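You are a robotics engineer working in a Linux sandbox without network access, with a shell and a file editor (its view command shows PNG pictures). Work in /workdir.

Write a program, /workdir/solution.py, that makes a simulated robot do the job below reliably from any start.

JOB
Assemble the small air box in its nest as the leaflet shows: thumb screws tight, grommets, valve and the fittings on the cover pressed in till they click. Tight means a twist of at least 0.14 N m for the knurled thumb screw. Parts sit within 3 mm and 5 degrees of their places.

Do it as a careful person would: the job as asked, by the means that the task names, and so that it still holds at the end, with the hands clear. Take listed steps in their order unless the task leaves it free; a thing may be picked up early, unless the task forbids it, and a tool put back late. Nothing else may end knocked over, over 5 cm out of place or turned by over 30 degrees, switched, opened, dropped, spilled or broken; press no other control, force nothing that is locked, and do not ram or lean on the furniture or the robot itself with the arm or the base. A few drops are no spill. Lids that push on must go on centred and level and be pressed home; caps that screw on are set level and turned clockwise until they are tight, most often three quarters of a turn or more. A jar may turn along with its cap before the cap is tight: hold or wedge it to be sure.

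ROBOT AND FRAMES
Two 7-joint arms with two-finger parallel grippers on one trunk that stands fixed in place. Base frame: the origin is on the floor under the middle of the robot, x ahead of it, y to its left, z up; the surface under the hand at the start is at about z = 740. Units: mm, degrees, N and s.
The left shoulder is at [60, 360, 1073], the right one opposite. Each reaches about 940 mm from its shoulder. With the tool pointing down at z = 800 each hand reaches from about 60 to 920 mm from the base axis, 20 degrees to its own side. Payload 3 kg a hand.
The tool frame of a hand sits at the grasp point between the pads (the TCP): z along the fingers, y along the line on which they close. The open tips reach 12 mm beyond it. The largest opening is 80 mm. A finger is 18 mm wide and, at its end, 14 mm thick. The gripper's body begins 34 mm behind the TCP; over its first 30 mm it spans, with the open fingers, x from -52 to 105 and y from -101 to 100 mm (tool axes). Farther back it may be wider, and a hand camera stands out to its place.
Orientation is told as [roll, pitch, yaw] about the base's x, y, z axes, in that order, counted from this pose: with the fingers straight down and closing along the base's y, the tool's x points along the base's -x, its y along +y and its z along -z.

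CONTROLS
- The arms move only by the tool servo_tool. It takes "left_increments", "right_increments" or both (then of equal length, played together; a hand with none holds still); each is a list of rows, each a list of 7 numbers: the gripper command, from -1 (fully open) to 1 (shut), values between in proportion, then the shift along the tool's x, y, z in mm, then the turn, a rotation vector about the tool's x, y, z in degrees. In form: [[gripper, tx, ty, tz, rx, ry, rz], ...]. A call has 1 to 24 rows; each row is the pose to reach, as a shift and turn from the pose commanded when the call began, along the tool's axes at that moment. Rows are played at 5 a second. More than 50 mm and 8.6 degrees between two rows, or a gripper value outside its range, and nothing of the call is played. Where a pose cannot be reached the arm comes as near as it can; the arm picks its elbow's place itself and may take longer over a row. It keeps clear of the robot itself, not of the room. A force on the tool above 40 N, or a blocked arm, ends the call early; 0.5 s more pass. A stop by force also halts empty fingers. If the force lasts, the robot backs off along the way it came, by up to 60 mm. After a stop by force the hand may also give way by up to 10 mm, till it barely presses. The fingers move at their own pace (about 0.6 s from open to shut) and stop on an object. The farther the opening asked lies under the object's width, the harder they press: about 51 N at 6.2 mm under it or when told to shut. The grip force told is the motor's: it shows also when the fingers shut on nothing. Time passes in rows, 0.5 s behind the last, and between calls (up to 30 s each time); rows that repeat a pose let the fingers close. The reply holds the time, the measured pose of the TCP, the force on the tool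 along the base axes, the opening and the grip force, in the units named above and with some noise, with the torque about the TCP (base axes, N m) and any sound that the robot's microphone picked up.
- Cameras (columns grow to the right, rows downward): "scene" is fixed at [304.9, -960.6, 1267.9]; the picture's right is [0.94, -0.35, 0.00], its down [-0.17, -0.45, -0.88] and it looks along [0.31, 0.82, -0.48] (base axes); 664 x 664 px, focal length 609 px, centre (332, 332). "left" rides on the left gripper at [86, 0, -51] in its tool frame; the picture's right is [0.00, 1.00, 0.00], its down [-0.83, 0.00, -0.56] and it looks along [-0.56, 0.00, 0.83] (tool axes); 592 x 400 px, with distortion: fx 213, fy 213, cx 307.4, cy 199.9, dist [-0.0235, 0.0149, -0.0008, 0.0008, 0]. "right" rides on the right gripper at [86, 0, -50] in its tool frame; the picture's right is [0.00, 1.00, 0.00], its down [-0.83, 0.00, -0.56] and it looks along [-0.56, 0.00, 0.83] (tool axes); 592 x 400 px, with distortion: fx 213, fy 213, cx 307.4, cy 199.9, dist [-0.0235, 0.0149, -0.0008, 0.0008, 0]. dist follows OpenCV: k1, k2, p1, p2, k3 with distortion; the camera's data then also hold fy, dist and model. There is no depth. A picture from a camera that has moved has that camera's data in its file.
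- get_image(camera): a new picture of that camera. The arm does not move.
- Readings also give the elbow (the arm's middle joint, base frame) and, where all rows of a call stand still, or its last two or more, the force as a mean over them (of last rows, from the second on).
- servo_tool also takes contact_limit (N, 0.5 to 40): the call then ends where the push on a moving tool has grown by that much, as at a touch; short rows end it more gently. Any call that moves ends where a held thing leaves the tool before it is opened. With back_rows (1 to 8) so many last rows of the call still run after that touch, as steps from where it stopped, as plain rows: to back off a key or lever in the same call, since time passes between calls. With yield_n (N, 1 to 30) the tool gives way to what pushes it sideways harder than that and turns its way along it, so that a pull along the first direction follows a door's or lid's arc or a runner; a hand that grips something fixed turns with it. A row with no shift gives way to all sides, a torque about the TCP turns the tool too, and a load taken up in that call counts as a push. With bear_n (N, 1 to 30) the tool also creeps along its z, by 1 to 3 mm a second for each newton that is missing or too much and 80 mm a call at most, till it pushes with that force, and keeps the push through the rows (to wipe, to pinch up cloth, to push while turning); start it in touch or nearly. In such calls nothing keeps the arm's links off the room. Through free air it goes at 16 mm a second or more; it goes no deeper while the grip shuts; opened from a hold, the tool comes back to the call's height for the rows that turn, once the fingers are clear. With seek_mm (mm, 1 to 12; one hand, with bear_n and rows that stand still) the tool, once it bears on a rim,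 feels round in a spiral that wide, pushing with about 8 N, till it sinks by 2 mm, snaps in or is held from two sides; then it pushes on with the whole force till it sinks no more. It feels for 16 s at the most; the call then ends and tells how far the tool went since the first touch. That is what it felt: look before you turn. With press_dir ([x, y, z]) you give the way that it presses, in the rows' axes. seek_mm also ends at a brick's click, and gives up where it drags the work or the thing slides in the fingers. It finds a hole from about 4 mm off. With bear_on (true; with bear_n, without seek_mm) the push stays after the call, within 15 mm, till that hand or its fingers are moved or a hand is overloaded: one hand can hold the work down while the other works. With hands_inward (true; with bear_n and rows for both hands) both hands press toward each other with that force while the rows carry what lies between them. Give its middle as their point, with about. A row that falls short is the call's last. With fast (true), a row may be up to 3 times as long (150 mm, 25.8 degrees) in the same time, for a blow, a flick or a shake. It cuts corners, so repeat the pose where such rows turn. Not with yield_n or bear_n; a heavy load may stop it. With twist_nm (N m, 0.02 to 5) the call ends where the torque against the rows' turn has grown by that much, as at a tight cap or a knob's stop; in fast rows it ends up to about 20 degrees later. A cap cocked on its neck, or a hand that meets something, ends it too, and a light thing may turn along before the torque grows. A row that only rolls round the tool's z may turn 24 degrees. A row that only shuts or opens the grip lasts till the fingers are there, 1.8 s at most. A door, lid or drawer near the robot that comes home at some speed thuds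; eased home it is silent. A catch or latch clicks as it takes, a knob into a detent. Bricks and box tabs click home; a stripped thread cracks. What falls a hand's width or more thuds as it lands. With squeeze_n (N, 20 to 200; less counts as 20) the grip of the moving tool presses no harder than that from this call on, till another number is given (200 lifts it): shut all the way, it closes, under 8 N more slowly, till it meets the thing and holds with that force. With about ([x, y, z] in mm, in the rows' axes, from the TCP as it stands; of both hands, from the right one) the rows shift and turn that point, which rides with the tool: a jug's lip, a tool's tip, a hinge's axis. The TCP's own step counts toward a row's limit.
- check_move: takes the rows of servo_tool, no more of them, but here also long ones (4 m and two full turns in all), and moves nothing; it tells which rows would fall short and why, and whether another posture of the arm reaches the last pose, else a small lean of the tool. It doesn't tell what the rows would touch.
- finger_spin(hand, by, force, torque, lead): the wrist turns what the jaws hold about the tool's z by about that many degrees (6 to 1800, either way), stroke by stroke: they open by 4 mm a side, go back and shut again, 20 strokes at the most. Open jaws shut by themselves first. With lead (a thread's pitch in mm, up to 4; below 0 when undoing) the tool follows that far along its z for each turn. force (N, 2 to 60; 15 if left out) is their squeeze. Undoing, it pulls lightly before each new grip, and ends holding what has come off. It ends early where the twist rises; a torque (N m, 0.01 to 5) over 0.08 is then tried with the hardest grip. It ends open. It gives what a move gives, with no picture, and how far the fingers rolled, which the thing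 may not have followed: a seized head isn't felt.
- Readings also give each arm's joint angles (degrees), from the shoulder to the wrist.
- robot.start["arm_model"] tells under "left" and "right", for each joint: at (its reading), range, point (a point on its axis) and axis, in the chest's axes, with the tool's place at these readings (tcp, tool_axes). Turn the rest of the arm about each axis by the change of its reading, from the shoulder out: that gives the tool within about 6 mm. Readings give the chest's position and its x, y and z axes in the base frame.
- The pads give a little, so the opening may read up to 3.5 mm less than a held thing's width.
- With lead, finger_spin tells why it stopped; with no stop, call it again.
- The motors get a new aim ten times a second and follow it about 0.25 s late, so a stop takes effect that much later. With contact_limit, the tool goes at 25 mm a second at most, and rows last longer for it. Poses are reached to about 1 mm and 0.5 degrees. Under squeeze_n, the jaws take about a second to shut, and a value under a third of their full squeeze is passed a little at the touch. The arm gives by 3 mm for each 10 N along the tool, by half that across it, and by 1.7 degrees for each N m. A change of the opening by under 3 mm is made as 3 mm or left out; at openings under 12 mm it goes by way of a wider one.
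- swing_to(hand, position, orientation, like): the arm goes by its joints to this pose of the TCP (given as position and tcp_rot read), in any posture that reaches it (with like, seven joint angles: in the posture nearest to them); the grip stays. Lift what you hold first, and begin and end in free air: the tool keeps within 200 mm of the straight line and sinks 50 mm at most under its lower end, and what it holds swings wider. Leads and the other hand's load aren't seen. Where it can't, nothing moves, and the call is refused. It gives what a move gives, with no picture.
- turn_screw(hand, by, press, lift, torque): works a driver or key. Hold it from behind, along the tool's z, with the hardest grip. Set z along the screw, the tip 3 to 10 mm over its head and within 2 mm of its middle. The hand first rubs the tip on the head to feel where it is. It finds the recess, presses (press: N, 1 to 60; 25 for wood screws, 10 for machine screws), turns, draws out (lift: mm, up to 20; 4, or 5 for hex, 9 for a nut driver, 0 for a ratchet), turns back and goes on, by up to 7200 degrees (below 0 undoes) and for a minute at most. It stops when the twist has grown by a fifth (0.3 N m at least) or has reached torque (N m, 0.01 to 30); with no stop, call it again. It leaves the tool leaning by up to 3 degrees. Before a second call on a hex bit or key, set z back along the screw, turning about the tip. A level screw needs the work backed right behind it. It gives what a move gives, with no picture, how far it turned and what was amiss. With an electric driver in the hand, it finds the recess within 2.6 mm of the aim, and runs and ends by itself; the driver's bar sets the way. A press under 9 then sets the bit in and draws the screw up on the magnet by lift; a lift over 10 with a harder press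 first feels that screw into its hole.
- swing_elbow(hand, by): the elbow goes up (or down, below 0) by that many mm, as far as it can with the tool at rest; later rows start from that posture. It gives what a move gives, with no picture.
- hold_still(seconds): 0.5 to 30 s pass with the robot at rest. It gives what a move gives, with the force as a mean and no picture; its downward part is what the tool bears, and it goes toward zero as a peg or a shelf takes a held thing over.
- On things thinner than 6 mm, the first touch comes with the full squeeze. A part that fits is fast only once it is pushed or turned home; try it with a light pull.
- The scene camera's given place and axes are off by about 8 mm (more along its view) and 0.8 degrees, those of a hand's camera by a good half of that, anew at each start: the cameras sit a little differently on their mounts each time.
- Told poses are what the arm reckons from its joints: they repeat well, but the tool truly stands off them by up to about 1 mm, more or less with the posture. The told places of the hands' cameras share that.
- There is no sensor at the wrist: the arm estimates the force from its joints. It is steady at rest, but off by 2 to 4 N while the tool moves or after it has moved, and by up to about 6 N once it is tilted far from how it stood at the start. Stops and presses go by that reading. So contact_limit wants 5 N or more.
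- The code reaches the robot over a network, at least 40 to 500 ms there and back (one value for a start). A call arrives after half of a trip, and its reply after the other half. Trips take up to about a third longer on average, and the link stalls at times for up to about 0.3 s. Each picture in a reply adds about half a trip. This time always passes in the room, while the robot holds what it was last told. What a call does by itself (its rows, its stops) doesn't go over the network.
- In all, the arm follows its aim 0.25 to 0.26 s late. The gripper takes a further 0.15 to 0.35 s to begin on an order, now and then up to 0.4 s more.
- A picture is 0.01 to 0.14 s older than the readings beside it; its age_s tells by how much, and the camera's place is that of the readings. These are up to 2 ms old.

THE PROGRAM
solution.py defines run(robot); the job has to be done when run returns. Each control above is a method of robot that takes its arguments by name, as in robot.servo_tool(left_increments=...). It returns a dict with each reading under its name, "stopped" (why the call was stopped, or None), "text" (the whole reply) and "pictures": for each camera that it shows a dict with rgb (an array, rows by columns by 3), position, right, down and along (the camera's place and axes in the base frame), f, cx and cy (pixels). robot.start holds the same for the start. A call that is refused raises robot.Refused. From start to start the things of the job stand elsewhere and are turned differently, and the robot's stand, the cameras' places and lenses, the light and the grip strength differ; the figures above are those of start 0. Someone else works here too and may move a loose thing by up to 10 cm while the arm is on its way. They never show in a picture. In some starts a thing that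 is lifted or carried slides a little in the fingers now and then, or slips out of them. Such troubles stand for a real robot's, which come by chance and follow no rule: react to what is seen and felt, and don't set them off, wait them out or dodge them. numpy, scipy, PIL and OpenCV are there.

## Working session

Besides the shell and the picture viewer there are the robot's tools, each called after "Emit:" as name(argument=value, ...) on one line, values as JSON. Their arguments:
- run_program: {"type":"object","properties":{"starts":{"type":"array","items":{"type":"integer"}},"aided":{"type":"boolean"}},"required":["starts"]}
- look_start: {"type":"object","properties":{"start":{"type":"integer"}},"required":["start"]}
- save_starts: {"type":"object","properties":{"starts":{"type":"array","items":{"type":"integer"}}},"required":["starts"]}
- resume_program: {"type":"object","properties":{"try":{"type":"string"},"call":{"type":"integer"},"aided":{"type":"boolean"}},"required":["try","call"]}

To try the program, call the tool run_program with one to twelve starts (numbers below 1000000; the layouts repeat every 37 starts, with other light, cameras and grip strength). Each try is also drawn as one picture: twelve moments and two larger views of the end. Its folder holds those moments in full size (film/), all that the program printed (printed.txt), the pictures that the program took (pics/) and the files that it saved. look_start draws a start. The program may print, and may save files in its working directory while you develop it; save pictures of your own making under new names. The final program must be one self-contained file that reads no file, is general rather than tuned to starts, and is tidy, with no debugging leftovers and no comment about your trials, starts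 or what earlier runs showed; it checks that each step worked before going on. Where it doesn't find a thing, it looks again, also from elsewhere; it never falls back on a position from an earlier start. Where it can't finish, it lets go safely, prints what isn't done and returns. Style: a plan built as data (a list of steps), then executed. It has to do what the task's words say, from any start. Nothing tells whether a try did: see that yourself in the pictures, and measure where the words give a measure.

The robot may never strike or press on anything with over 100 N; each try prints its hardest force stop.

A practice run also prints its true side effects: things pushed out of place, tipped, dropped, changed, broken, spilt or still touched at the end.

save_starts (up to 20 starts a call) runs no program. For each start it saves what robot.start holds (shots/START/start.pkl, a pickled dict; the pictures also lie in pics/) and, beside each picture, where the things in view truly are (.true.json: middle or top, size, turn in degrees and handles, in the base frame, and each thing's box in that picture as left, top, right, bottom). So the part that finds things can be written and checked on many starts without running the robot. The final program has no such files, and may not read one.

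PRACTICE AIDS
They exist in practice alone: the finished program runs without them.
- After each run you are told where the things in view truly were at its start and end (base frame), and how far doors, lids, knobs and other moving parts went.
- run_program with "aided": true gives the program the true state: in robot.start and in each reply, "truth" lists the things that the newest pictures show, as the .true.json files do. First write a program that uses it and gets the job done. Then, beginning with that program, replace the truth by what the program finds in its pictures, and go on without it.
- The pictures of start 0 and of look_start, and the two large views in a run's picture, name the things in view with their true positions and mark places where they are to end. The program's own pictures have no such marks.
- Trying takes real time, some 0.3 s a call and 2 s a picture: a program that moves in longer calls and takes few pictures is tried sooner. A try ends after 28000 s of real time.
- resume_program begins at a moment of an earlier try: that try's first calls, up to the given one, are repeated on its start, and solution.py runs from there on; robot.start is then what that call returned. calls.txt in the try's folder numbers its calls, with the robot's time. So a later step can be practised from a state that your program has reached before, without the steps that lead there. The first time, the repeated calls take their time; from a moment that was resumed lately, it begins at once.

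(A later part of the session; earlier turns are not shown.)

View /workdir/runs/042_start119/film.png

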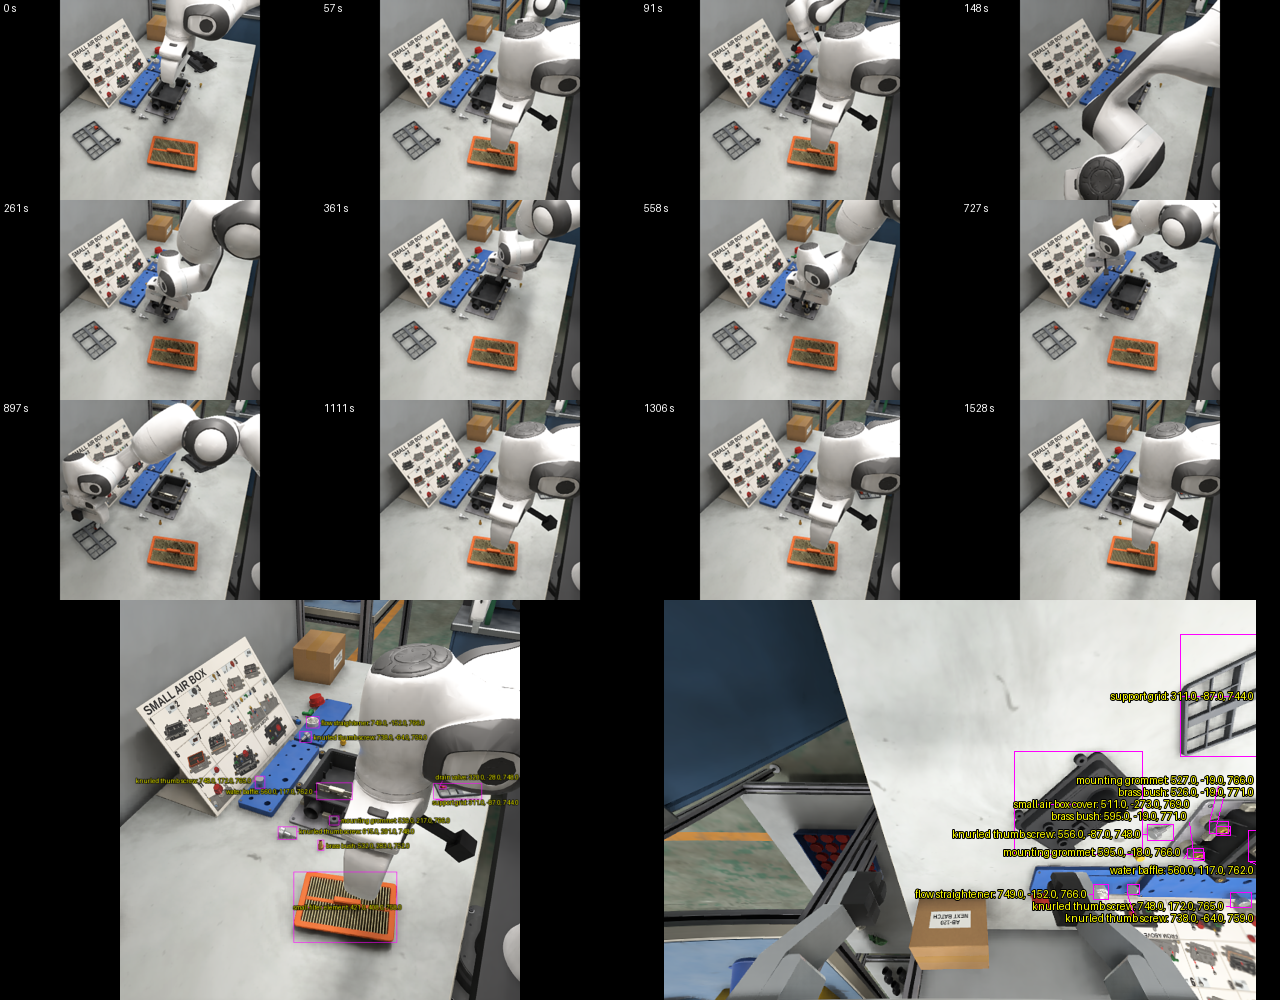

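```bash
cd /workdir && cp -r src src_c10 && wc -l src/* exp/*.py && cat src/10_geom.py src/25_parts.py
```

```text
    90 src/10_geom.py
   150 src/20_shape.py
   102 src/25_parts.py
    89 src/28_hand.py
   252 src/30_view.py
   169 src/40_arm.py
   320 src/50_find.py
   233 src/60_plan.py
   202 src/65_bench.py
   405 src/70_job.py
    61 src/80_run.py
    37 exp/base.py
    89 exp/debug.py
    42 exp/e1.py
    30 exp/e2.py
    32 exp/head.py
    17 exp/pop.py
    18 exp/survey.py
    30 exp/x.py
  2368 total
import contextlib
import copy
import functools
import itertools
from collections import Counter
from dataclasses import dataclass
from types import SimpleNamespace

import cv2
import numpy as np
from scipy import ndimage, sparse
from scipy.spatial.transform import Rotation

cv2.setNumThreads(1)

# ------------------------------------------------------------------ geometry

X, Y, Z = np.eye(3)
DOWN = np.diag([-1.0, 1.0, -1.0])       # the tool's axes at roll = pitch = yaw = 0
TABLE = 740.0


def unit(v):
    return v / np.maximum(np.linalg.norm(v, axis=-1, keepdims=True), 1e-9)


def turn(axis, degrees):
    return Rotation.from_rotvec(np.multiply.outer(np.radians(degrees), axis)).as_matrix()


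def rotvec(R):
    return Rotation.from_matrix(R).as_rotvec(degrees=True)


def angle(a, b):
    return np.degrees(np.arccos(np.clip(np.sum(unit(a) * unit(b), -1), -1, 1)))


def swing(a, b):
    """The least rotation that takes direction a to direction b."""
    axis = np.cross(a, b)
    if np.linalg.norm(axis) < 1e-6:
        axis = np.cross(a, X if abs(a[0]) < 0.9 else Y)
    return turn(unit(axis), angle(a, b))


def frame(p=(0, 0, 0), R=np.eye(3)):
    T = np.zeros(np.broadcast_shapes(np.shape(p)[:-1], np.shape(R)[:-2]) + (4, 4))
    T[..., :3, :3], T[..., :3, 3], T[..., 3, 3] = R, p, 1
    return T


def flat(x, y, z, yaw=0.0):
    return frame((x, y, z), turn(Z, yaw))


def inverse(T):
    R = np.swapaxes(T[..., :3, :3], -1, -2)
    return frame(-(R @ T[..., :3, 3:])[..., 0], R)


def place(T, points):
    return np.asarray(points, float) @ T[:3, :3].T + T[:3, 3]


def shifted(T, by):
    return frame(T[..., :3, 3] + by, T[..., :3, :3])


def raised(T, by):
    return shifted(T, by * Z)


def twisted(T, R, about):
    """T turned by R about a point."""
    return frame(about + R @ (T[:3, 3] - about), R @ T[:3, :3])


def heading(T):
    return np.degrees(np.arctan2(T[1, 0], T[0, 0]))


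def tilt(T):
    return angle(T[..., :3, 2], Z)


def gap(A, B):
    """Distance and angle between two frames."""
    return np.linalg.norm(A[:3, 3] - B[:3, 3]), np.linalg.norm(rotvec(A[:3, :3].T @ B[:3, :3]))


# --------------------------------------------------------------------- parts
# A part's z points up once it is fitted, and its origin is the middle of its underside.

SIGNS = (1, -1)
LUGS = [(70 * a, 77.1 * b) for a in SIGNS for b in SIGNS]
EARS = [(-118, -34), (118, -34), (118, 34)]
VALVE_BOSS, BUNG_BOSS, ELBOW_BOSS, SENSOR_BOSS, TUBE = (-55.9, -22.1), (-47.3, 27.6), (-57.6, -23.3), (-12.1, -18.1), (46, 0)


def walls(z0, z1, lx, ly, thick):
    """Four unseen walls inside a rectangle."""
    return [slab(z0, z1, lx - 6, thick, at=(0, s * (ly - thick) / 2), drawn=False) for s in SIGNS] \
        + [slab(z0, z1, thick, ly - 6, at=(s * (lx - thick) / 2, 0), drawn=False) for s in SIGNS]


def housing():
    pieces = [slab(0, 7.7, 282, 150.2, 7, colour="steel"), slab(7.7, 9.5, 178, 118, drawn=False),
              slab(59, 62, 195.7, 135.7, 11.8, solid=False), window(62, 174.5, 114.5, 7),
              rod(9.5, 19.3, 19.3, at=VALVE_BOSS), bore(19.3, 10.9, at=VALVE_BOSS),
              rod(-121, -88, 34, T=ALONG_X, at=(-33, 24)), slab(7.7, 22, 10, 20, at=(-96, -5), drawn=False),
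              *walls(9.5, 59, 180, 120, 3), *walls(59, 62, 195.7, 135.7, 10.6)]
    for at in LUGS:
        pieces += [rod(45, 62.2, 17.5, at=at, sides=16), bore(62.2, 4.4, at=at, sides=16),
                   slab(7.7, 24, 30, 10, at=np.sign(at) * (62, 65.5), drawn=False)]
    for x, y in EARS:
        pieces += [rod(21, 24.8, 29.8, at=(x, y)), bore(24.8, 15.5, at=(x, y)),
                   slab(21, 24.8, 28, 25, at=(np.sign(x) * 104, y), drawn=False),
                   slab(24.8, 36, 13, 25, at=(np.sign(x) * 96.5, y), drawn=False)]
    for x, s in itertools.product((-74, -21.2, -14.8, 30, 74), SIGNS):
        pieces.append(slab(9.5, 33.3, 2.7, 7, at=(x, s * 53.8)))
    return pieces


def cover():
    pieces = [slab(0, 7, 195.6, 135.6, 11.7), slab(7, 22.7, 180, 120, 11, taper=5), rod(22.7, 57.6, 44, at=TUBE),
              bore(57.6, 41.2, at=TUBE), slab(22.7, 31.7, 18.3, 24.1, 2, at=SENSOR_BOSS),
              window(31.7, 9.4, 13.5, deep=14, at=SENSOR_BOSS)]
    for at in LUGS:
        pieces += [rod(0, 10, 17.2, at=at, sides=16), bore(10, 6.1, at=at, sides=16)]
    for at in (BUNG_BOSS, ELBOW_BOSS):
        pieces += [rod(22.7, 31.5, 19, 16, at=at, sides=16), bore(31.5, 11.6, at=at, sides=16)]
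    return pieces


def grid():
    pieces = [slab(0, 8.6, 171.1, 111.1, 6.7, solid=False), window(8.6, 164.1, 104.1, 3), slab(0, 9, 164, 10.7),
              *walls(0, 8.6, 171.1, 111.1, 3.5)]
    for s in SIGNS:
        pieces += [slab(0, 8, 2.5, 104, at=(s * 27.9, 0)), slab(0, 6, 1.8, 104, at=(s * 57.6, 0))]
        pieces += [slab(0, 6, 54, 1.8, at=(s * 55, t * 27.8)) for t in SIGNS]
    return pieces


def trays():
    """The two trays that are screwed down behind the nest, in the housing's frame."""
    pieces = [slab(0, 19.3, 289.7, 95.9, 6, at=(0, 165.3)), slab(0, 12.3, 249.8, 95.7, 6, at=(290, 165.2)),
              window(12.3, 114.3, 3.6, deep=12, at=(231.8, 137.1)), window(12.3, 9.6, 13.6, deep=12, at=(198.2, 183.1)),
              bore(12.3, 13, at=(254, 185), sides=16)]
    for y, row in ((142.3, (15, 15, 15, 8.7, 8.7, 8.7)), (188.3, (11, 6.1, 6.1, 6.1, 6.1, 12.9))):
        pieces += [bore(19.3, d, at=(48 * k - 120, y), sides=16) for k, d in enumerate(row)]
    return pieces


def leaflet():
    """The leaflet on its stand, with some of its printed lines."""
    def strip(y0, y1, z):
        return np.array([(210, y1, z), (-210, y1, z), (-210, y0, z), (210, y0, z)])

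    sheet = frame((0, 0, 5.3), turn(X, 60))
    return [Piece(strip(-2.5, 200, 0), strip(149, 153, 262.5), drawn=False), window(0, 420, 297, at=(0, 148.5), T=sheet),
            window(0, 402, 87, at=(0, 51.5), T=sheet), window(0, 160.8, 87, at=(-40.2, 51.5), T=sheet)]


def room():
    """The back wall and the two cartons at it, in the housing's frame."""
    return [slab(0, 500, 1500, 20, at=(0, 447)), slab(0, 119, 142, 180, T=flat(610.3, 321.5, 0, 93.7), colour="card"),
            slab(0, 85, 130, 200, T=flat(-601.2, 330.8, 0, 83), colour="card")]


SHAPES = {
    "housing": Shape(housing(), 3),
    "trays": Shape(trays(), 4),
    "leaflet": Shape(leaflet(), 10),
    "room": Shape(room(), 25),
    "cover": Shape(cover(), 3),
    "grid": Shape(grid(), 3),
    "filter": Shape([slab(0, 19.9, 167.2, 106.2, 4, colour="paper"), slab(19.9, 22.7, 185.8, 125.7, 7.8, solid=False),
                     window(22.7, 161.8, 103.8, 3), *walls(19.9, 22.7, 185.8, 125.7, 11.5),
                     slab(19.9, 24.4, 110, 50, drawn=False), slab(22.7, 36, 50.9, 10.5)], 3),
    "baffle": Shape([slab(0, 21.4, 2.5, 111.5), slab(13.6, 22, 11.5, 39.2)]),
    "grommet": Shape(lathe((10.1, 13), (18, 21.6)) + [bore(18, 9.1)]),
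    "bush": Shape(lathe((17.1, 7.2), (25, 13.4)) + [bore(25, 5.4)]),
    "valve": Shape(lathe((8, 9.2), (18, 15.5)) + [bore(18, 8.5)]),
    "screw": Shape(lathe((16.2, 4.9), (32.6, 11), (43, 21.3))),
    "bung": Shape(lathe((8, 10.5), (10, 19), (21, 15.7))),
    "straightener": Shape(lathe((13.5, 39.2), (26, 11.9))),
    "cap": Shape(lathe((1.5, 55.1), (12, 51.1), (26.2, 41.3))),
    "elbow": Shape(lathe((8, 10.8), (10, 18.7), (27.5, 15.7), (30.5, 15.7, 10.7))
                   + [rod(0, 25.8, 10.6, T=ALONG_X, at=(-21.9, 0))]),
    "sensor": Shape([slab(0, 11.1, 12.6, 8.6), slab(11.1, 24.1, 26, 18.1), slab(14.5, 23.1, 14.1, 14.1, at=(20, 0), colour="blue")]),
}
```

```bash
cd /workdir && cat src/40_arm.py
```

```text
# ---------------------------------------------------------------------- arms

class Chain:
    """An arm with its elbow up. A posture is the forearm's bearing and dip and the three angles of the wrist."""

    def __init__(self, start, side):
        model = start["arm_model"][side]
        points, axes, tcp = (np.array(model[key]) for key in ("point", "axis", "tcp"))
        self.shoulder = start["chest position"] + points[1] @ start["chest axes"]
        self.upper, self.fore = np.linalg.norm(points[3] - points[[1, 4]], axis=1)
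        self.crank = np.degrees(np.arcsin(np.linalg.norm(np.cross(unit(points[4] - points[3]), axes[4]))))
        self.length, self.offset = abs((tcp - points[5]) @ axes[6]), np.linalg.norm(np.cross(tcp - points[5], axes[6]))
        self.rolls = np.sort(np.sign(axes[6] @ model["tool_axes"][2]) * np.array(model["range"][6]))

    def solve(self, poses):
        """The postures for tool poses, and about how many degrees each is from a limit (below 0: out of reach)."""
        along = poses[:, :3, 2]
        hub = poses[:, :3, 3] - self.length * along - self.shoulder
        out = unit(hub * (1, 1, 0))
        for _ in range(10):
            wrist = hub - self.offset * out
            span, bearing = np.linalg.norm(wrist, axis=1), np.arctan2(wrist[:, 1], wrist[:, 0])
            corner = np.arccos(np.clip((span ** 2 + self.fore ** 2 - self.upper ** 2) / (2 * span * self.fore), -1, 1))
            dip = corner - np.arcsin(wrist[:, 2] / span) + np.radians(self.crank)
            forearm = np.c_[np.cos(dip) * np.cos(bearing), np.cos(dip) * np.sin(bearing), -np.sin(dip)]
            out = forearm + out * (self.offset * np.cos(dip) / np.hypot(wrist[:, 0], wrist[:, 1]))[:, None]
            out = unit(out - along * np.sum(out * along, 1, keepdims=True))
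        bearing, dip, hinge = np.degrees(bearing), np.degrees(dip), np.cross(out, along)[:, None]
        before, after = (hinge @ turn(Z, bearing) @ turn(Y, 90 + dip))[:, 0], (hinge @ poses[:, :3, :3])[:, 0]
        twist, bend, roll = np.degrees([np.arctan2(-before[:, 0], before[:, 1]),
                                        np.arctan2(np.sum(forearm * out, 1), np.sum(forearm * along, 1)),
                                        np.arctan2(after[:, 0], after[:, 1])])
        roll = (roll - self.rolls.mean() + 180) % 360 + self.rolls.mean() - 180
        room = np.min([roll - self.rolls[0] - 3, self.rolls[1] - 3 - roll, 130 - abs(twist), bend - abs(twist) / 9, 160 - bend,
                       (self.upper + self.fore - 2 - span) / 2, (span - 220) / 2,
                       (np.sign(self.shoulder[1]) * poses[:, 1, 3] + 300) / 4,
                       90 - 30 * np.linalg.norm(hub - self.offset * out - wrist, axis=1)], axis=0)
        return np.c_[bearing, dip, twist, bend, roll], room

    def sweep(self, A, B):
        """Poses from A (left out) to B along the straight way, with the wrist's joints turning evenly."""
        a, b = self.solve(np.array([A, B]))[0]
        for count in itertools.count(int(gap(A, B)[0] / 45) + 1):
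            t = np.linspace(0, 1, count + 1)[:, None]
            bearing, dip, twist, bend, roll = (a + (b - a) * t).T
            R = turn(Z, bearing) @ turn(Y, 90 + dip) @ turn(Z, twist) @ turn(Y, bend) @ turn(Z, roll)
            if np.linalg.norm(rotvec(R[1:] @ np.swapaxes(R[:-1], 1, 2)), axis=1).max() < 8 and abs(b - a).max() < 10 * count:
                return list(frame(A[:3, 3] + (B[:3, 3] - A[:3, 3]) * t, R)[1:])


def between(A, B, mm=45.0, degrees=8.0):
    """Poses from A (left out) to B along the straight way."""
    distance, turned = gap(A, B)
    t = np.linspace(0, 1, int(np.ceil(max(distance / mm, turned / degrees, 1))) + 1)[1:, None]
    way = Rotation.from_rotvec(rotvec(A[:3, :3].T @ B[:3, :3]) * t, degrees=True).as_matrix()
    return list(frame(A[:3, 3] + (B[:3, 3] - A[:3, 3]) * t, A[:3, :3] @ way))


class Setback(Exception):
    """Something did not go as planned."""


class DeadEnd(Setback):
    """Trying again would not help."""


CLICKS = {"snap", "click"}


class Arm:
    """An arm and its hand. What the hand holds is a thing whose pose is in the tool frame."""

    def __init__(self, robot, side, heard):
        self.robot, self.side, self.heard = robot, side, heard
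        self.chain, self.rig = Chain(robot.start, side), Rig()
        self.held, self.width, self.gripped = None, 0.0, 0.0     # also how wide it is there, and the opening that held it
        self.home = frame((360, np.sign(self.chain.shoulder[1]) * 470, 1010), DOWN)
        self.read(robot.start)
        self.asked, self.first_joints = self.opening, self.joints

    @property
    def pose(self):
        return shifted(self.told, self.rig.offset)

    @property
    def parked(self):
        return gap(self.pose, self.home)[0] < 20

    @property
    def holding(self):
        return self.grip_force > 2 and self.opening > self.gripped - 3

    def read(self, reply):
        rpy = Rotation.from_euler("xyz", reply[self.side + "_tcp_rot"], degrees=True)
        self.told = frame(reply[self.side + "_position"], rpy.as_matrix() @ DOWN)
        self.opening, self.grip_force, self.torque, self.elbow, self.joints = (
            reply[self.side + key] for key in ("_gripper_width", "_finger_force", "_ft_torque", "_elbow", "_joint angles"))
        self.trouble = reply.get("stopped") or next((key for key in reply if "out of reach" in key), "")
        self.heard |= {word for word in CLICKS | {"pop"} if word in str(reply.get("heard"))}
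        self.reply = reply

    def rows(self, poses):
        steps = inverse(self.pose) @ np.array(poses)
        rows = np.c_[np.full(len(steps), 1 - self.asked / 40), steps[:, :3, 3], rotvec(steps[:, :3, :3])]
        return {self.side + "_increments": rows.tolist()}

    def play(self, poses, opening=None, **options):
        """Runs through the poses. False if the arm was stopped or fell short."""
        self.asked = self.asked if opening is None else float(np.clip(opening, 0, 80))
        for first in range(0, len(poses), 24):
            self.read(self.robot.servo_tool(**self.rows(poses[first:first + 24]), **options))
            if self.trouble:
                return False
        return True

    def follow(self, poses, opening=None):
        """Runs through poses in free air and comes to rest at the last. It goes on if the load has only slid."""
        for _ in range(3):
            if self.play(poses + poses[-1:], opening):
                return
            if not ("left the tool" in self.trouble and self.holding):
                break
            here = np.argmin([sum(gap(self.pose, pose)) for pose in poses])
            poses = between(self.pose, poses[here], 30) + poses[here + 1:]
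        raise Setback(f"the {self.side} arm stopped: {self.trouble}")

    def move(self, pose, opening=None, speed=150.0):
        self.follow(between(self.pose, pose, speed / 5), opening)

    def settle(self, pose):
        """Goes to a pose close by and takes out what the move leaves over."""
        for _ in range(3):
            if gap(self.pose, pose)[0] > 0.3:
                self.move(pose)

    def feel(self, pose, speed=11.0):
        """Goes slowly to a pose below, or till the hand touches something. Tells by how much it stays too high."""
        self.play(between(self.pose, pose, speed / 5) + [pose], contact_limit=6)
        return self.pose[2, 3] - pose[2, 3]

    def bear(self, force, rows=6, **options):
        """Pushes straight down with a force."""
        self.play([self.pose] * rows, bear_n=force, press_dir=(-self.pose[2, :3]).tolist(), **options)

    def spin(self, degrees):
        """Runs a screw in with the fingers. True if it has come to a stop."""
        self.read(self.robot.finger_spin(hand=self.side, by=degrees, force=15, torque=0.18, lead=0.8))
        self.asked = self.opening
        return "twist" in self.trouble

    def raise_elbow(self):
        """The elbow strays sideways over many moves. This brings it back up, with the tool at rest."""
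        aside = turn(Z, self.chain.solve(self.pose[None])[0][0, 0]) @ Y
        for _ in range(2):
            if abs((self.elbow - self.chain.shoulder) @ aside) > 45:
                self.read(self.robot.swing_elbow(hand=self.side, by=300))

    def unwind(self):
        """At home: takes the arm back to the kind of posture that it began with."""
        self.read(self.robot.swing_to(hand=self.side, position=self.home[:3, 3].tolist(), orientation=[0, 0, 0],
                                      like=self.first_joints))

    def jaws(self, opening, **options):
        self.play([self.pose], opening, **options)

    def look(self):
        picture = self.robot.get_image(camera=self.side)["pictures"][self.side]
        return View(picture, self.rig, self.told, self.opening)
```

```bash
cd /workdir && cat src/70_job.py
```

```text
# -------------------------------------------------------------------- the job

@dataclass(frozen=True, eq=False)
class Seat:
    """Where a part goes, in the frame of its base. Heights count from there."""
    kind: str
    base: str
    pose: np.ndarray
    entry: float            # the height at which the part meets the rim of its place
    let_go: float           # the height at which the jaws may open
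    push: float = 0         # the force with which it is pushed home
    rest: float = 0         # for parts that click in: the height at which they lie before that


def ring(radius, *angles):
    return [radius * turn(Z, a + b) @ X for a in angles for b in (0, 180)]


SCREW_HEAD = 21.3
# The offsets from its aim at which a part is tried in its place, in rounds with a new look before each.
PECKS = ([0 * X] + ring(1.1, 0, 60, 120), [0 * X] + ring(1.9, 30, 90, 150), ring(0.7, 90) + ring(2.2, 0, 60, 120))


class Job(Bench):
    """Picks parts up and fits them."""

    def __init__(self, robot, wanted):
        super().__init__(robot, wanted)
        self.done, self.tries, self.random = set(), Counter(), np.random.default_rng(0)
        self.sore, self.faults = [], Counter()      # tool poses that have failed, and how often each seat has

    def seated(self, seat, above=0.0):
        return Thing(seat.kind, SHAPES[seat.kind], raised(self.the(seat.base).pose @ seat.pose, above))

    def table_sites(self, kind, arms, choice=None, as_it_is=None):
        """Sites on the bare table where a part can be set down."""
        (x, y), relief = self.the("housing").pose[:2, 3], self.relief()
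        return [site(thing, arms, relief, self.sore, choice, HANDLING[kind].rights, price)
                for spot in free_spots(kind, self.arms, relief, (x - 240, x + 100, y - 450, y + 450), 2)
                for thing, price in resting(kind, spot, as_it_is)]

    def stops(self, kind):
        """Pairs of sites for setting a part down and taking it up again: on the table, or in a free hole of the trays."""
        relief = self.relief()
        stops = [(down, site(down.thing, self.arms, relief, self.sore)) for down in self.table_sites(kind, self.arms)]
        for hole, yaw in itertools.product(HANDLING[kind].holes, range(0, 360, 30)):
            seat = Seat(kind, "trays", flat(*hole, yaw), 8, 2)
            thing = self.seated(seat)
            if relief.at(thing.middle, 26) < thing.pose[2, 3] + seat.entry + 2:
                stop = site(thing, self.arms, relief, self.sore)
                stop.seat = seat
                stops.append((stop, stop))
        return stops

    def way(self, thing, seat, toll=2.0):
        """The moves that take a part to its seat. Without a seat, or from a tight spot, the one that takes it into the open."""
        relief = self.relief()
        start = [site(thing, self.arms, relief, self.sore)]
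        ends = [site(self.seated(seat, seat.let_go), self.arms, relief, self.sore)] if seat else self.table_sites(thing.kind, self.arms)
        way = cheapest_way(start, ends)
        if seat and not (way and way[0].price < 3 + toll):
            way = cheapest_way(start, ends, self.stops(thing.kind), toll)
        effort = way[0].effort if way else np.inf
        if effort > 5.5 and not HANDLING[thing.kind].large:
            tight = pinch(thing, self.arms, self.relief(thing), self.sore, self.random)
            if tight.prices.min() + 2.5 < effort:
                return cheapest_way([tight], self.table_sites(thing.kind, self.arms, tight.grasps, thing.pose[:3, :3])) or way
        return way

    def choose(self, seat):
        """The part that is easiest to take to a seat, and an arm for it."""
        relief = self.relief()
        end = site(self.seated(seat, seat.let_go), self.arms, relief)
        moves = [Move(site(thing, self.arms, relief, self.sore), end) for thing in self.loose(seat.kind)]
        move = min(moves, key=lambda m: min(m.price, m.start.prices.min() + 6, 99) - 3 * m.start.thing.score)
        return move.start.thing, self.arms[move.arm] if move.price < np.inf else self.nearer_arm(move.start.thing.middle)

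    def find(self, seat):
        """The part for a seat, seen from close by. One in doubt is taken only if the whole bench shows no better."""
        for _ in range(2):
            for _ in itertools.chain([None], self.search(seat.kind)):
                while self.loose(seat.kind):
                    thing, arm = self.choose(seat)
                    if self.examine(arm, thing):
                        return thing
            self.refuted.clear()
            self.obscure.add(seat.kind)
        raise DeadEnd(f"no {seat.kind} is to be seen")

    def grip(self, arm, kind, width):
        """Closes the jaws on a part, on a hard one by stages so as not to jolt it. False if it isn't about that wide."""
        handling = HANDLING[kind]
        for opening in () if handling.squash else (width + 3.2, width - 0.2):
            if 12 < opening < arm.asked - 3:
                arm.jaws(opening, squeeze_n=handling.squeeze)
        for _ in range(1 + bool(handling.squash)):
            arm.jaws(handling.squash * width, squeeze_n=handling.squeeze)
        return arm.grip_force > 3.5 and arm.opening < width + 2.5 and (handling.squash or arm.opening > width - 4.5)

    def take(self, move):
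        """Grips a part and lifts it."""
        arm, thing = self.arms[move.arm], move.start.thing
        self.travel(arm, raised(move.take, 35), move.opening)
        seen = fit(thing, [arm.look()], self.beside(thing), (5, 3, 2, 1.5), SLIDING, thing)
        if seen.score < 0.15:
            raise Setback(f"the {thing.kind} has moved")
        tool = shifted(move.take, 0.75 * (seen.middle - thing.middle))
        self.sore.append(tool)
        arm.settle(raised(tool, 28))
        if arm.feel(tool) > 2:
            raise Setback(f"the hand met something on its way to the {thing.kind}")
        as_planned = self.grip(arm, thing.kind, move.width)
        if not (as_planned or move.start.pinched and arm.opening > 3 and arm.grip_force > 3.5):
            arm.jaws(move.opening)
            raise Setback(f"the jaws did not close on the {thing.kind} as planned")
        self.things.remove(thing)
        arm.held = thing.at(shifted(inverse(move.grasp), (tool - arm.pose)[2, 3] * arm.pose[2, :3]))
        arm.width, arm.gripped = move.width if as_planned else arm.opening + 1, arm.opening
        self.heard -= CLICKS
        arm.move(raised(arm.pose, 35), speed=70)
        self.check_load(arm, arm.look())
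        self.sore.pop()
        return arm

    def check_load(self, arm, view):
        """Measures how the held part lies between the jaws."""
        held = arm.held
        slides = [held.pose] + [shifted(held.pose, d * way) for d in (-3, 3, 7) for way in (Z, -arm.pose[2, :3])] \
            + [twisted(held.pose, turn(Y, a), 7 * Z) for a in (-14, 14)]
        squashes = [1] + [(arm.opening + 1) / arm.width] * bool(8 < arm.opening < arm.width - 2.5)
        fits = [fit(held.at(T), [view.from_tool(squash)], (), (4, 3, 2, 1.5), IN_JAWS, held.at(T))
                for T in slides for squash in squashes]
        best = max(fits, key=lambda t: t.score * (1.2 if t in fits[:len(squashes)] else 1))
        if best.score > (0.2 if arm.holding else 0.4):
            arm.held = best
        elif not arm.holding or arm.gripped < 3:
            raise Setback(f"the {held.kind} is not in the hand")

    @staticmethod
    def grasp(arm):
        """The choice of grasps of a loaded hand: the one it has, and dearer ones close to it for borderline cases."""
        near = [np.eye(4)] + [twisted(frame(-1.2 * Z), turn(Y, lean), 8 * Z) for lean in (0, -4, 4)]
        return inverse(arm.held.pose) @ near, np.full(4, arm.width), np.array([0, 12, 13, 13])

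    def release(self, arm, opening):
        thing, arm.held = arm.held.at(arm.pose @ arm.held.pose), None
        self.things.append(thing)
        arm.jaws(opening)
        arm.move(raised(arm.pose, 25), speed=70)
        return thing

    def set_down(self, arm, end=None):
        """Sets the held part on the table: at a planned site if that will do, else at the easiest."""
        kind, choice = arm.held.kind, self.grasp(arm)
        sites = [site(end.thing, [arm], self.relief(), self.sore, choice, HANDLING[kind].rights)] if end else []
        if not sites or sites[0].prices.min() > 8:
            sites += self.table_sites(kind, [arm], choice, (arm.pose @ arm.held.pose)[:3, :3])
        best = min((Move(s, s) for s in sites), key=lambda move: move.price, default=None)
        if not best or best.price == np.inf:
            raise Setback(f"there is no place for the {kind}")
        self.travel(arm, raised(best.give, 14))
        arm.feel(raised(best.give, -2))
        return self.release(arm, best.opening)

    def insert(self, arm, seat, base=None):
        """Puts the held part into its place and lets it go. The base is looked at from there, unless it is given."""
        known, hover, hidden = self.the(seat.base), seat.entry + 14, bool(base)
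        target = site(self.seated(seat, seat.let_go), [arm], self.relief(), self.sore, self.grasp(arm))
        move = Move(target, target)
        if move.price == np.inf:
            raise Setback(f"the {seat.kind} can't be fitted with this grasp")
        base, home = base or known, inverse(known.pose) @ raised(move.give, -seat.let_go) @ inverse(move.grasp)
        shallow = seat.rest > seat.entry - 4        # its height doesn't tell whether it is in: that has to be felt for

        def tool(above, aside=0 * X):
            return shifted(base.pose @ home @ inverse(arm.held.pose), above * Z + turn(Z, heading(move.give)) @ aside)

        def high():
            return arm.pose[2, 3] - tool(0)[2, 3]

        def goes_in(aside):
            arm.settle(tool(high(), aside))
            arm.feel(tool(seat.let_go - 1.5, aside), 6 if seat.kind in LARGE else 11)
            if shallow and high() > seat.let_go + 1.5:
                arm.bear(20, 3, seek_mm=3)
            if high() < seat.let_go + 2 or shallow and "sank" in arm.trouble and high() < seat.entry + 1:
                if seat.kind == "screw":        # like a pin, it draws the cover into line with the thread below
                    off = ((self.the("housing").pose - known.pose) @ seat.pose)[:3, 3] * (1, 1, 0)
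                    arm.settle(shifted(tool(high(), aside), off))
                    known.pose = shifted(known.pose, off)
                return True
            arm.move(raised(arm.pose, max(seat.entry + 3 - high(), 3)))
            return False

        self.travel(arm, tool(hover))
        for pecks in PECKS:
            for _ in range(3):
                view = arm.look()
                self.check_load(arm, view)
                base = base if hidden else self.sighted(known, [view])
                miss = gap(arm.pose, tool(hover))
                arm.settle(tool(hover))
                if miss[0] < 1.5 and miss[1] < 2:
                    break
            arm.feel(tool(seat.entry + 3))
            if any(map(goes_in, [0 * X] if shallow else pecks)) and (shallow or hidden or not self.has_slid(arm)):
                return self.release(arm, move.opening)
            arm.move(raised(arm.pose, hover - high()), speed=70)
        self.sore.append(tool(seat.let_go))
        raise Setback(f"the {seat.kind} does not go in")

    def has_slid(self, arm):
        """Whether the held part has given way between the jaws."""
        before = arm.held
        self.check_load(arm, arm.look())
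        return gap(before.pose, arm.held.pose)[0] > 3.5 or angle(before.pose[:3, 2], arm.held.pose[:3, 2]) > 8

    def locate(self, thing, seat):
        """Looks how a part lies on its base. False if it is off its seat."""
        arm = next((arm for arm in self.arms if not arm.parked), self.nearer_arm(thing.middle))
        views = self.look_round(arm, thing.skin[::len(thing.skin) // 30], (140, 180, 230), 3, self.relief(thing))
        base, seen = self.the(seat.base), fit(thing, views, self.beside(thing))
        if seen.score < 0.2:
            raise Setback(f"the {thing.kind} is not in its place")
        thing.pose = base.pose @ inverse(self.sighted(base, views).pose) @ seen.pose
        if not self.lies_in(thing, seat):
            return False
        thing.pose = flat(*thing.pose[:2, 3], self.seated(seat).pose[2, 3], heading(thing.pose))
        return True

    def locate_base(self, seat):
        self.locate(*next((thing, its) for its, thing in self.fitted.items() if its.kind == seat.base))

    def lies_in(self, thing, seat):
        """Whether a part lies in a seat, if not yet pressed home."""
        symmetry, offset = HANDLING[seat.kind].symmetry, inverse(self.seated(seat).pose) @ thing.pose
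        offset[2, 3] -= np.clip(offset[2, 3], 0, seat.rest)
        distance, turned = min((gap(flat(0, 0, 0, k * 360 / symmetry), offset) for k in range(symmetry)), key=lambda g: g[1])
        return distance < 2 and (tilt(offset) < 8 if symmetry > 2 else turned < (1.5 if thing.shape.radius > 50 else 4))

    def set_aside(self, thing):
        if self.examine(self.nearer_arm(thing.middle), thing):
            self.carry(thing, None)

    def clear_off(self, thing):
        """Sets aside the small parts that lie within a thing's outline."""
        outline = cv2.convexHull(thing.skin[:, :2].astype("f4"))
        for rider in (t for t in self.loose() if t.kind in SMALL):
            if max(cv2.pointPolygonTest(outline, tuple(p[:2]), True) for p in rider.skin[::5]) > 1:
                self.set_aside(rider)

    def make_room(self, thing):
        """Sets aside the nearest loose thing that may be in the way of the hand."""
        def distance(other):
            return np.linalg.norm(other.skin - thing.middle, axis=1).min()

        for other in sorted((t for t in self.loose() if t is not thing and distance(t) < 110), key=distance):
            if self.way(other, None):
                return self.set_aside(other)

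    def carry(self, thing, seat):
        """Takes a part to its seat, by way of the table if one grasp won't do, and gives it as it lies then."""
        for toll in range(2, 14, 2):
            way = self.way(thing, seat, toll)
            if not way:
                if seat:
                    self.make_room(thing)
                raise Setback(f"there was no way to grip the {thing.kind}")
            arm, end = self.arms[way[0].arm], way[0].end
            if seat and len(way) == 1 and not way[0].start.pinched:
                base = None
                if seat.kind in LARGE:      # it will hide its base, so that is looked at first
                    self.travel(arm, raised(way[0].give, 60), 80)
                    base = self.sighted(self.the(seat.base), [arm.look()])
                return self.insert(self.take(way[0]), seat, base)
            thing = self.insert(self.take(way[0]), end.seat) if end.seat else self.set_down(self.take(way[0]), end)
            if not self.examine(self.arms[way[len(way) > 1].arm], thing) and seat:
                raise Setback(f"the {thing.kind} is not where it was set down")
            if not seat:
                return thing
        raise Setback(f"the {thing.kind} does not come to lie as needed")

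    def fit_part(self, seat):
        """Finds a part and puts it in its place. One that lies there already is left, unless that has been tried."""
        thing = next((t for t in self.loose(seat.kind) if self.faults[seat] < 2 and self.lies_in(t, seat)), None)
        if not thing:
            self.clear_off(self.seated(seat))
            thing = self.find(seat)
            if thing.kind in LARGE:
                self.clear_off(thing)
            thing = self.carry(thing, seat)
        if not seat.push and seat.kind != "screw" and not self.locate(thing, seat):     # the others are checked by touch
            raise Setback(f"the {seat.kind} does not lie true")
        self.fitted[seat] = thing

    def unfit(self, arm, seat, why):
        """Takes note that a part is not in its place after all, and that the one under it has to be checked."""
        self.faults[seat] += 1
        self.done -= {step for step in self.done if seat in step
                      or step[0] is Job.press and np.allclose(step[1].pose[:2, 3], seat.pose[:2, 3])}
        self.examine(arm, self.fitted.pop(seat))
        return Setback(why)

    def upright(self, point, opening, thing):
        """The best arm and pose for working on a thing with the tool straight down at a point; no pose if there is no room."""
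        tools, relief, prices = frame(point, turn(Z, np.arange(0, 360, 15)) @ DOWN), self.relief(thing), []
        for arm in self.arms:
            postures, room = arm.chain.solve(np.concatenate([tools, [arm.pose]]))
            prices.append(abs(postures[:-1] - postures[-1]).max(1) / 300 + arm.parked
                          + np.where(room[:-1] > 0, 5 * (1 - room[:-1] / 40).clip(0) ** 2, np.inf))
        prices += relief.crowding(tools, BODY, BODY_GRADES) + relief.crowding(tools, finger_points(opening), FINGER_GRADES)
        arm, k = np.unravel_index(np.argmin(prices), prices.shape)
        return self.arms[arm], tools[k] if prices[arm, k] < np.inf else None

    def press(self, seat):
        """Pushes a part home with the shut fingertips, harder and harder till it has clicked."""
        thing, home = self.fitted[seat], self.seated(seat)
        top = place(home.pose, (0, 0, thing.shape.skin[:, 2].max()))
        arm, tool = self.upright(top + TIP * Z, 0, thing)
        if tool is None:        # it was pressed before, and has since been built over
            return
        self.travel(arm, raised(tool, seat.entry + 5), 0)
        high = arm.feel(raised(tool, -4)) - 4
        if -3 < high < seat.rest + 3:
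            arm.bear(seat.push, 8)
            for pace in (1, 2.5, 4.5) if seat.rest else ():
                if not self.heard & CLICKS or arm.pose[2, 3] - tool[2, 3] > 3:
                    arm.bear(15)
                    arm.play([raised(arm.pose, -depth) for depth in np.arange(pace, 16, pace)])
                    arm.bear(8)
            high = arm.pose[2, 3] - tool[2, 3]
        arm.move(raised(tool, 25), speed=70)
        leeway = 3.5 if seat.rest and self.heard & CLICKS else 2.4
        self.heard -= CLICKS
        if abs(high) > leeway:
            raise self.unfit(arm, seat, f"the {seat.kind} does not sit as deep as it should")
        thing.pose = home.pose

    def grip_screw(self, screw):
        """Closes the jaws on the head of a screw. Gives the arm, and whether they have it."""
        arm, head = self.upright(place(screw.pose, (0, 0, 43.5)), 32, screw)
        if head is None:
            raise Setback("there is no room for the hand at a screw")
        self.travel(arm, raised(head, 25), 32)
        head = shifted(head, (self.sighted(screw, [arm.look()]).middle - screw.middle) * (1, 1, 0))
        arm.settle(raised(head, 18))
        if arm.feel(head) < 3:
            arm.settle(head)
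            if self.grip(arm, "screw", SCREW_HEAD):
                return arm, True
        arm.jaws(32)
        return arm, False

    def start_screw(self, seat):
        """Spins a screw half way in, so that the cover can still give to the others."""
        screw = self.fitted[seat]
        screw.pose = self.seated(seat, -0.5).pose
        arm, gripped = self.grip_screw(screw)
        if not gripped:
            raise self.unfit(arm, seat, "a screw does not stand in its hole")
        arm.spin(900)
        arm.jaws(32)
        screw.pose = raised(screw.pose, -2)

    def tighten(self, seat):
        """Spins a screw down onto the cover, and gives it a last turn with the hardest grip."""
        screw = self.fitted[seat]
        arm, gripped = self.grip_screw(screw)
        facing = arm.pose[:3, :3]
        if not (gripped and any(arm.spin(1800) for _ in range(4))):
            arm.jaws(32)
            raise Setback("a screw does not draw down")
        screw.pose[2, 3] = self.seated(seat, -5.5).pose[2, 3]
        for _ in range(6):
            arm.jaws(32)
            arm.move(frame(arm.pose[:3, 3], facing))
            self.grip(arm, "screw", SCREW_HEAD)
            arm.jaws(0, squeeze_n=200)
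            arm.play([arm.pose @ flat(0, 0, 0, a) for a in range(3, 46, 3)], twist_nm=0.3)
            if "torque" in arm.trouble:
                arm.play([arm.pose @ flat(0, 0, 0, a) for a in range(3, 19, 3)])
                return arm.jaws(32)
        arm.jaws(32)
        raise Setback("a screw does not get tight")

    def hands_clear(self):
        for arm in self.arms:
            self.park(arm)

    def recover(self):
        """After a setback: hands up, and what they hold back on the table. What they have lost is looked for at once."""
        for arm in self.arms:
            load = arm.held
            if load:
                with contextlib.suppress(Setback):
                    arm.play(between(arm.pose, raised(arm.pose, 20), 14))
                    self.check_load(arm, arm.look())
                    self.set_down(arm)
            if arm.pose[2, 3] < TABLE + 160:
                arm.play(between(arm.pose, raised(arm.pose, 30), 14))
            if arm.held:
                self.last_seen[load.kind], arm.held = place(arm.pose, load.middle), None
                self.refuted.clear()
                next(self.search(load.kind))
```

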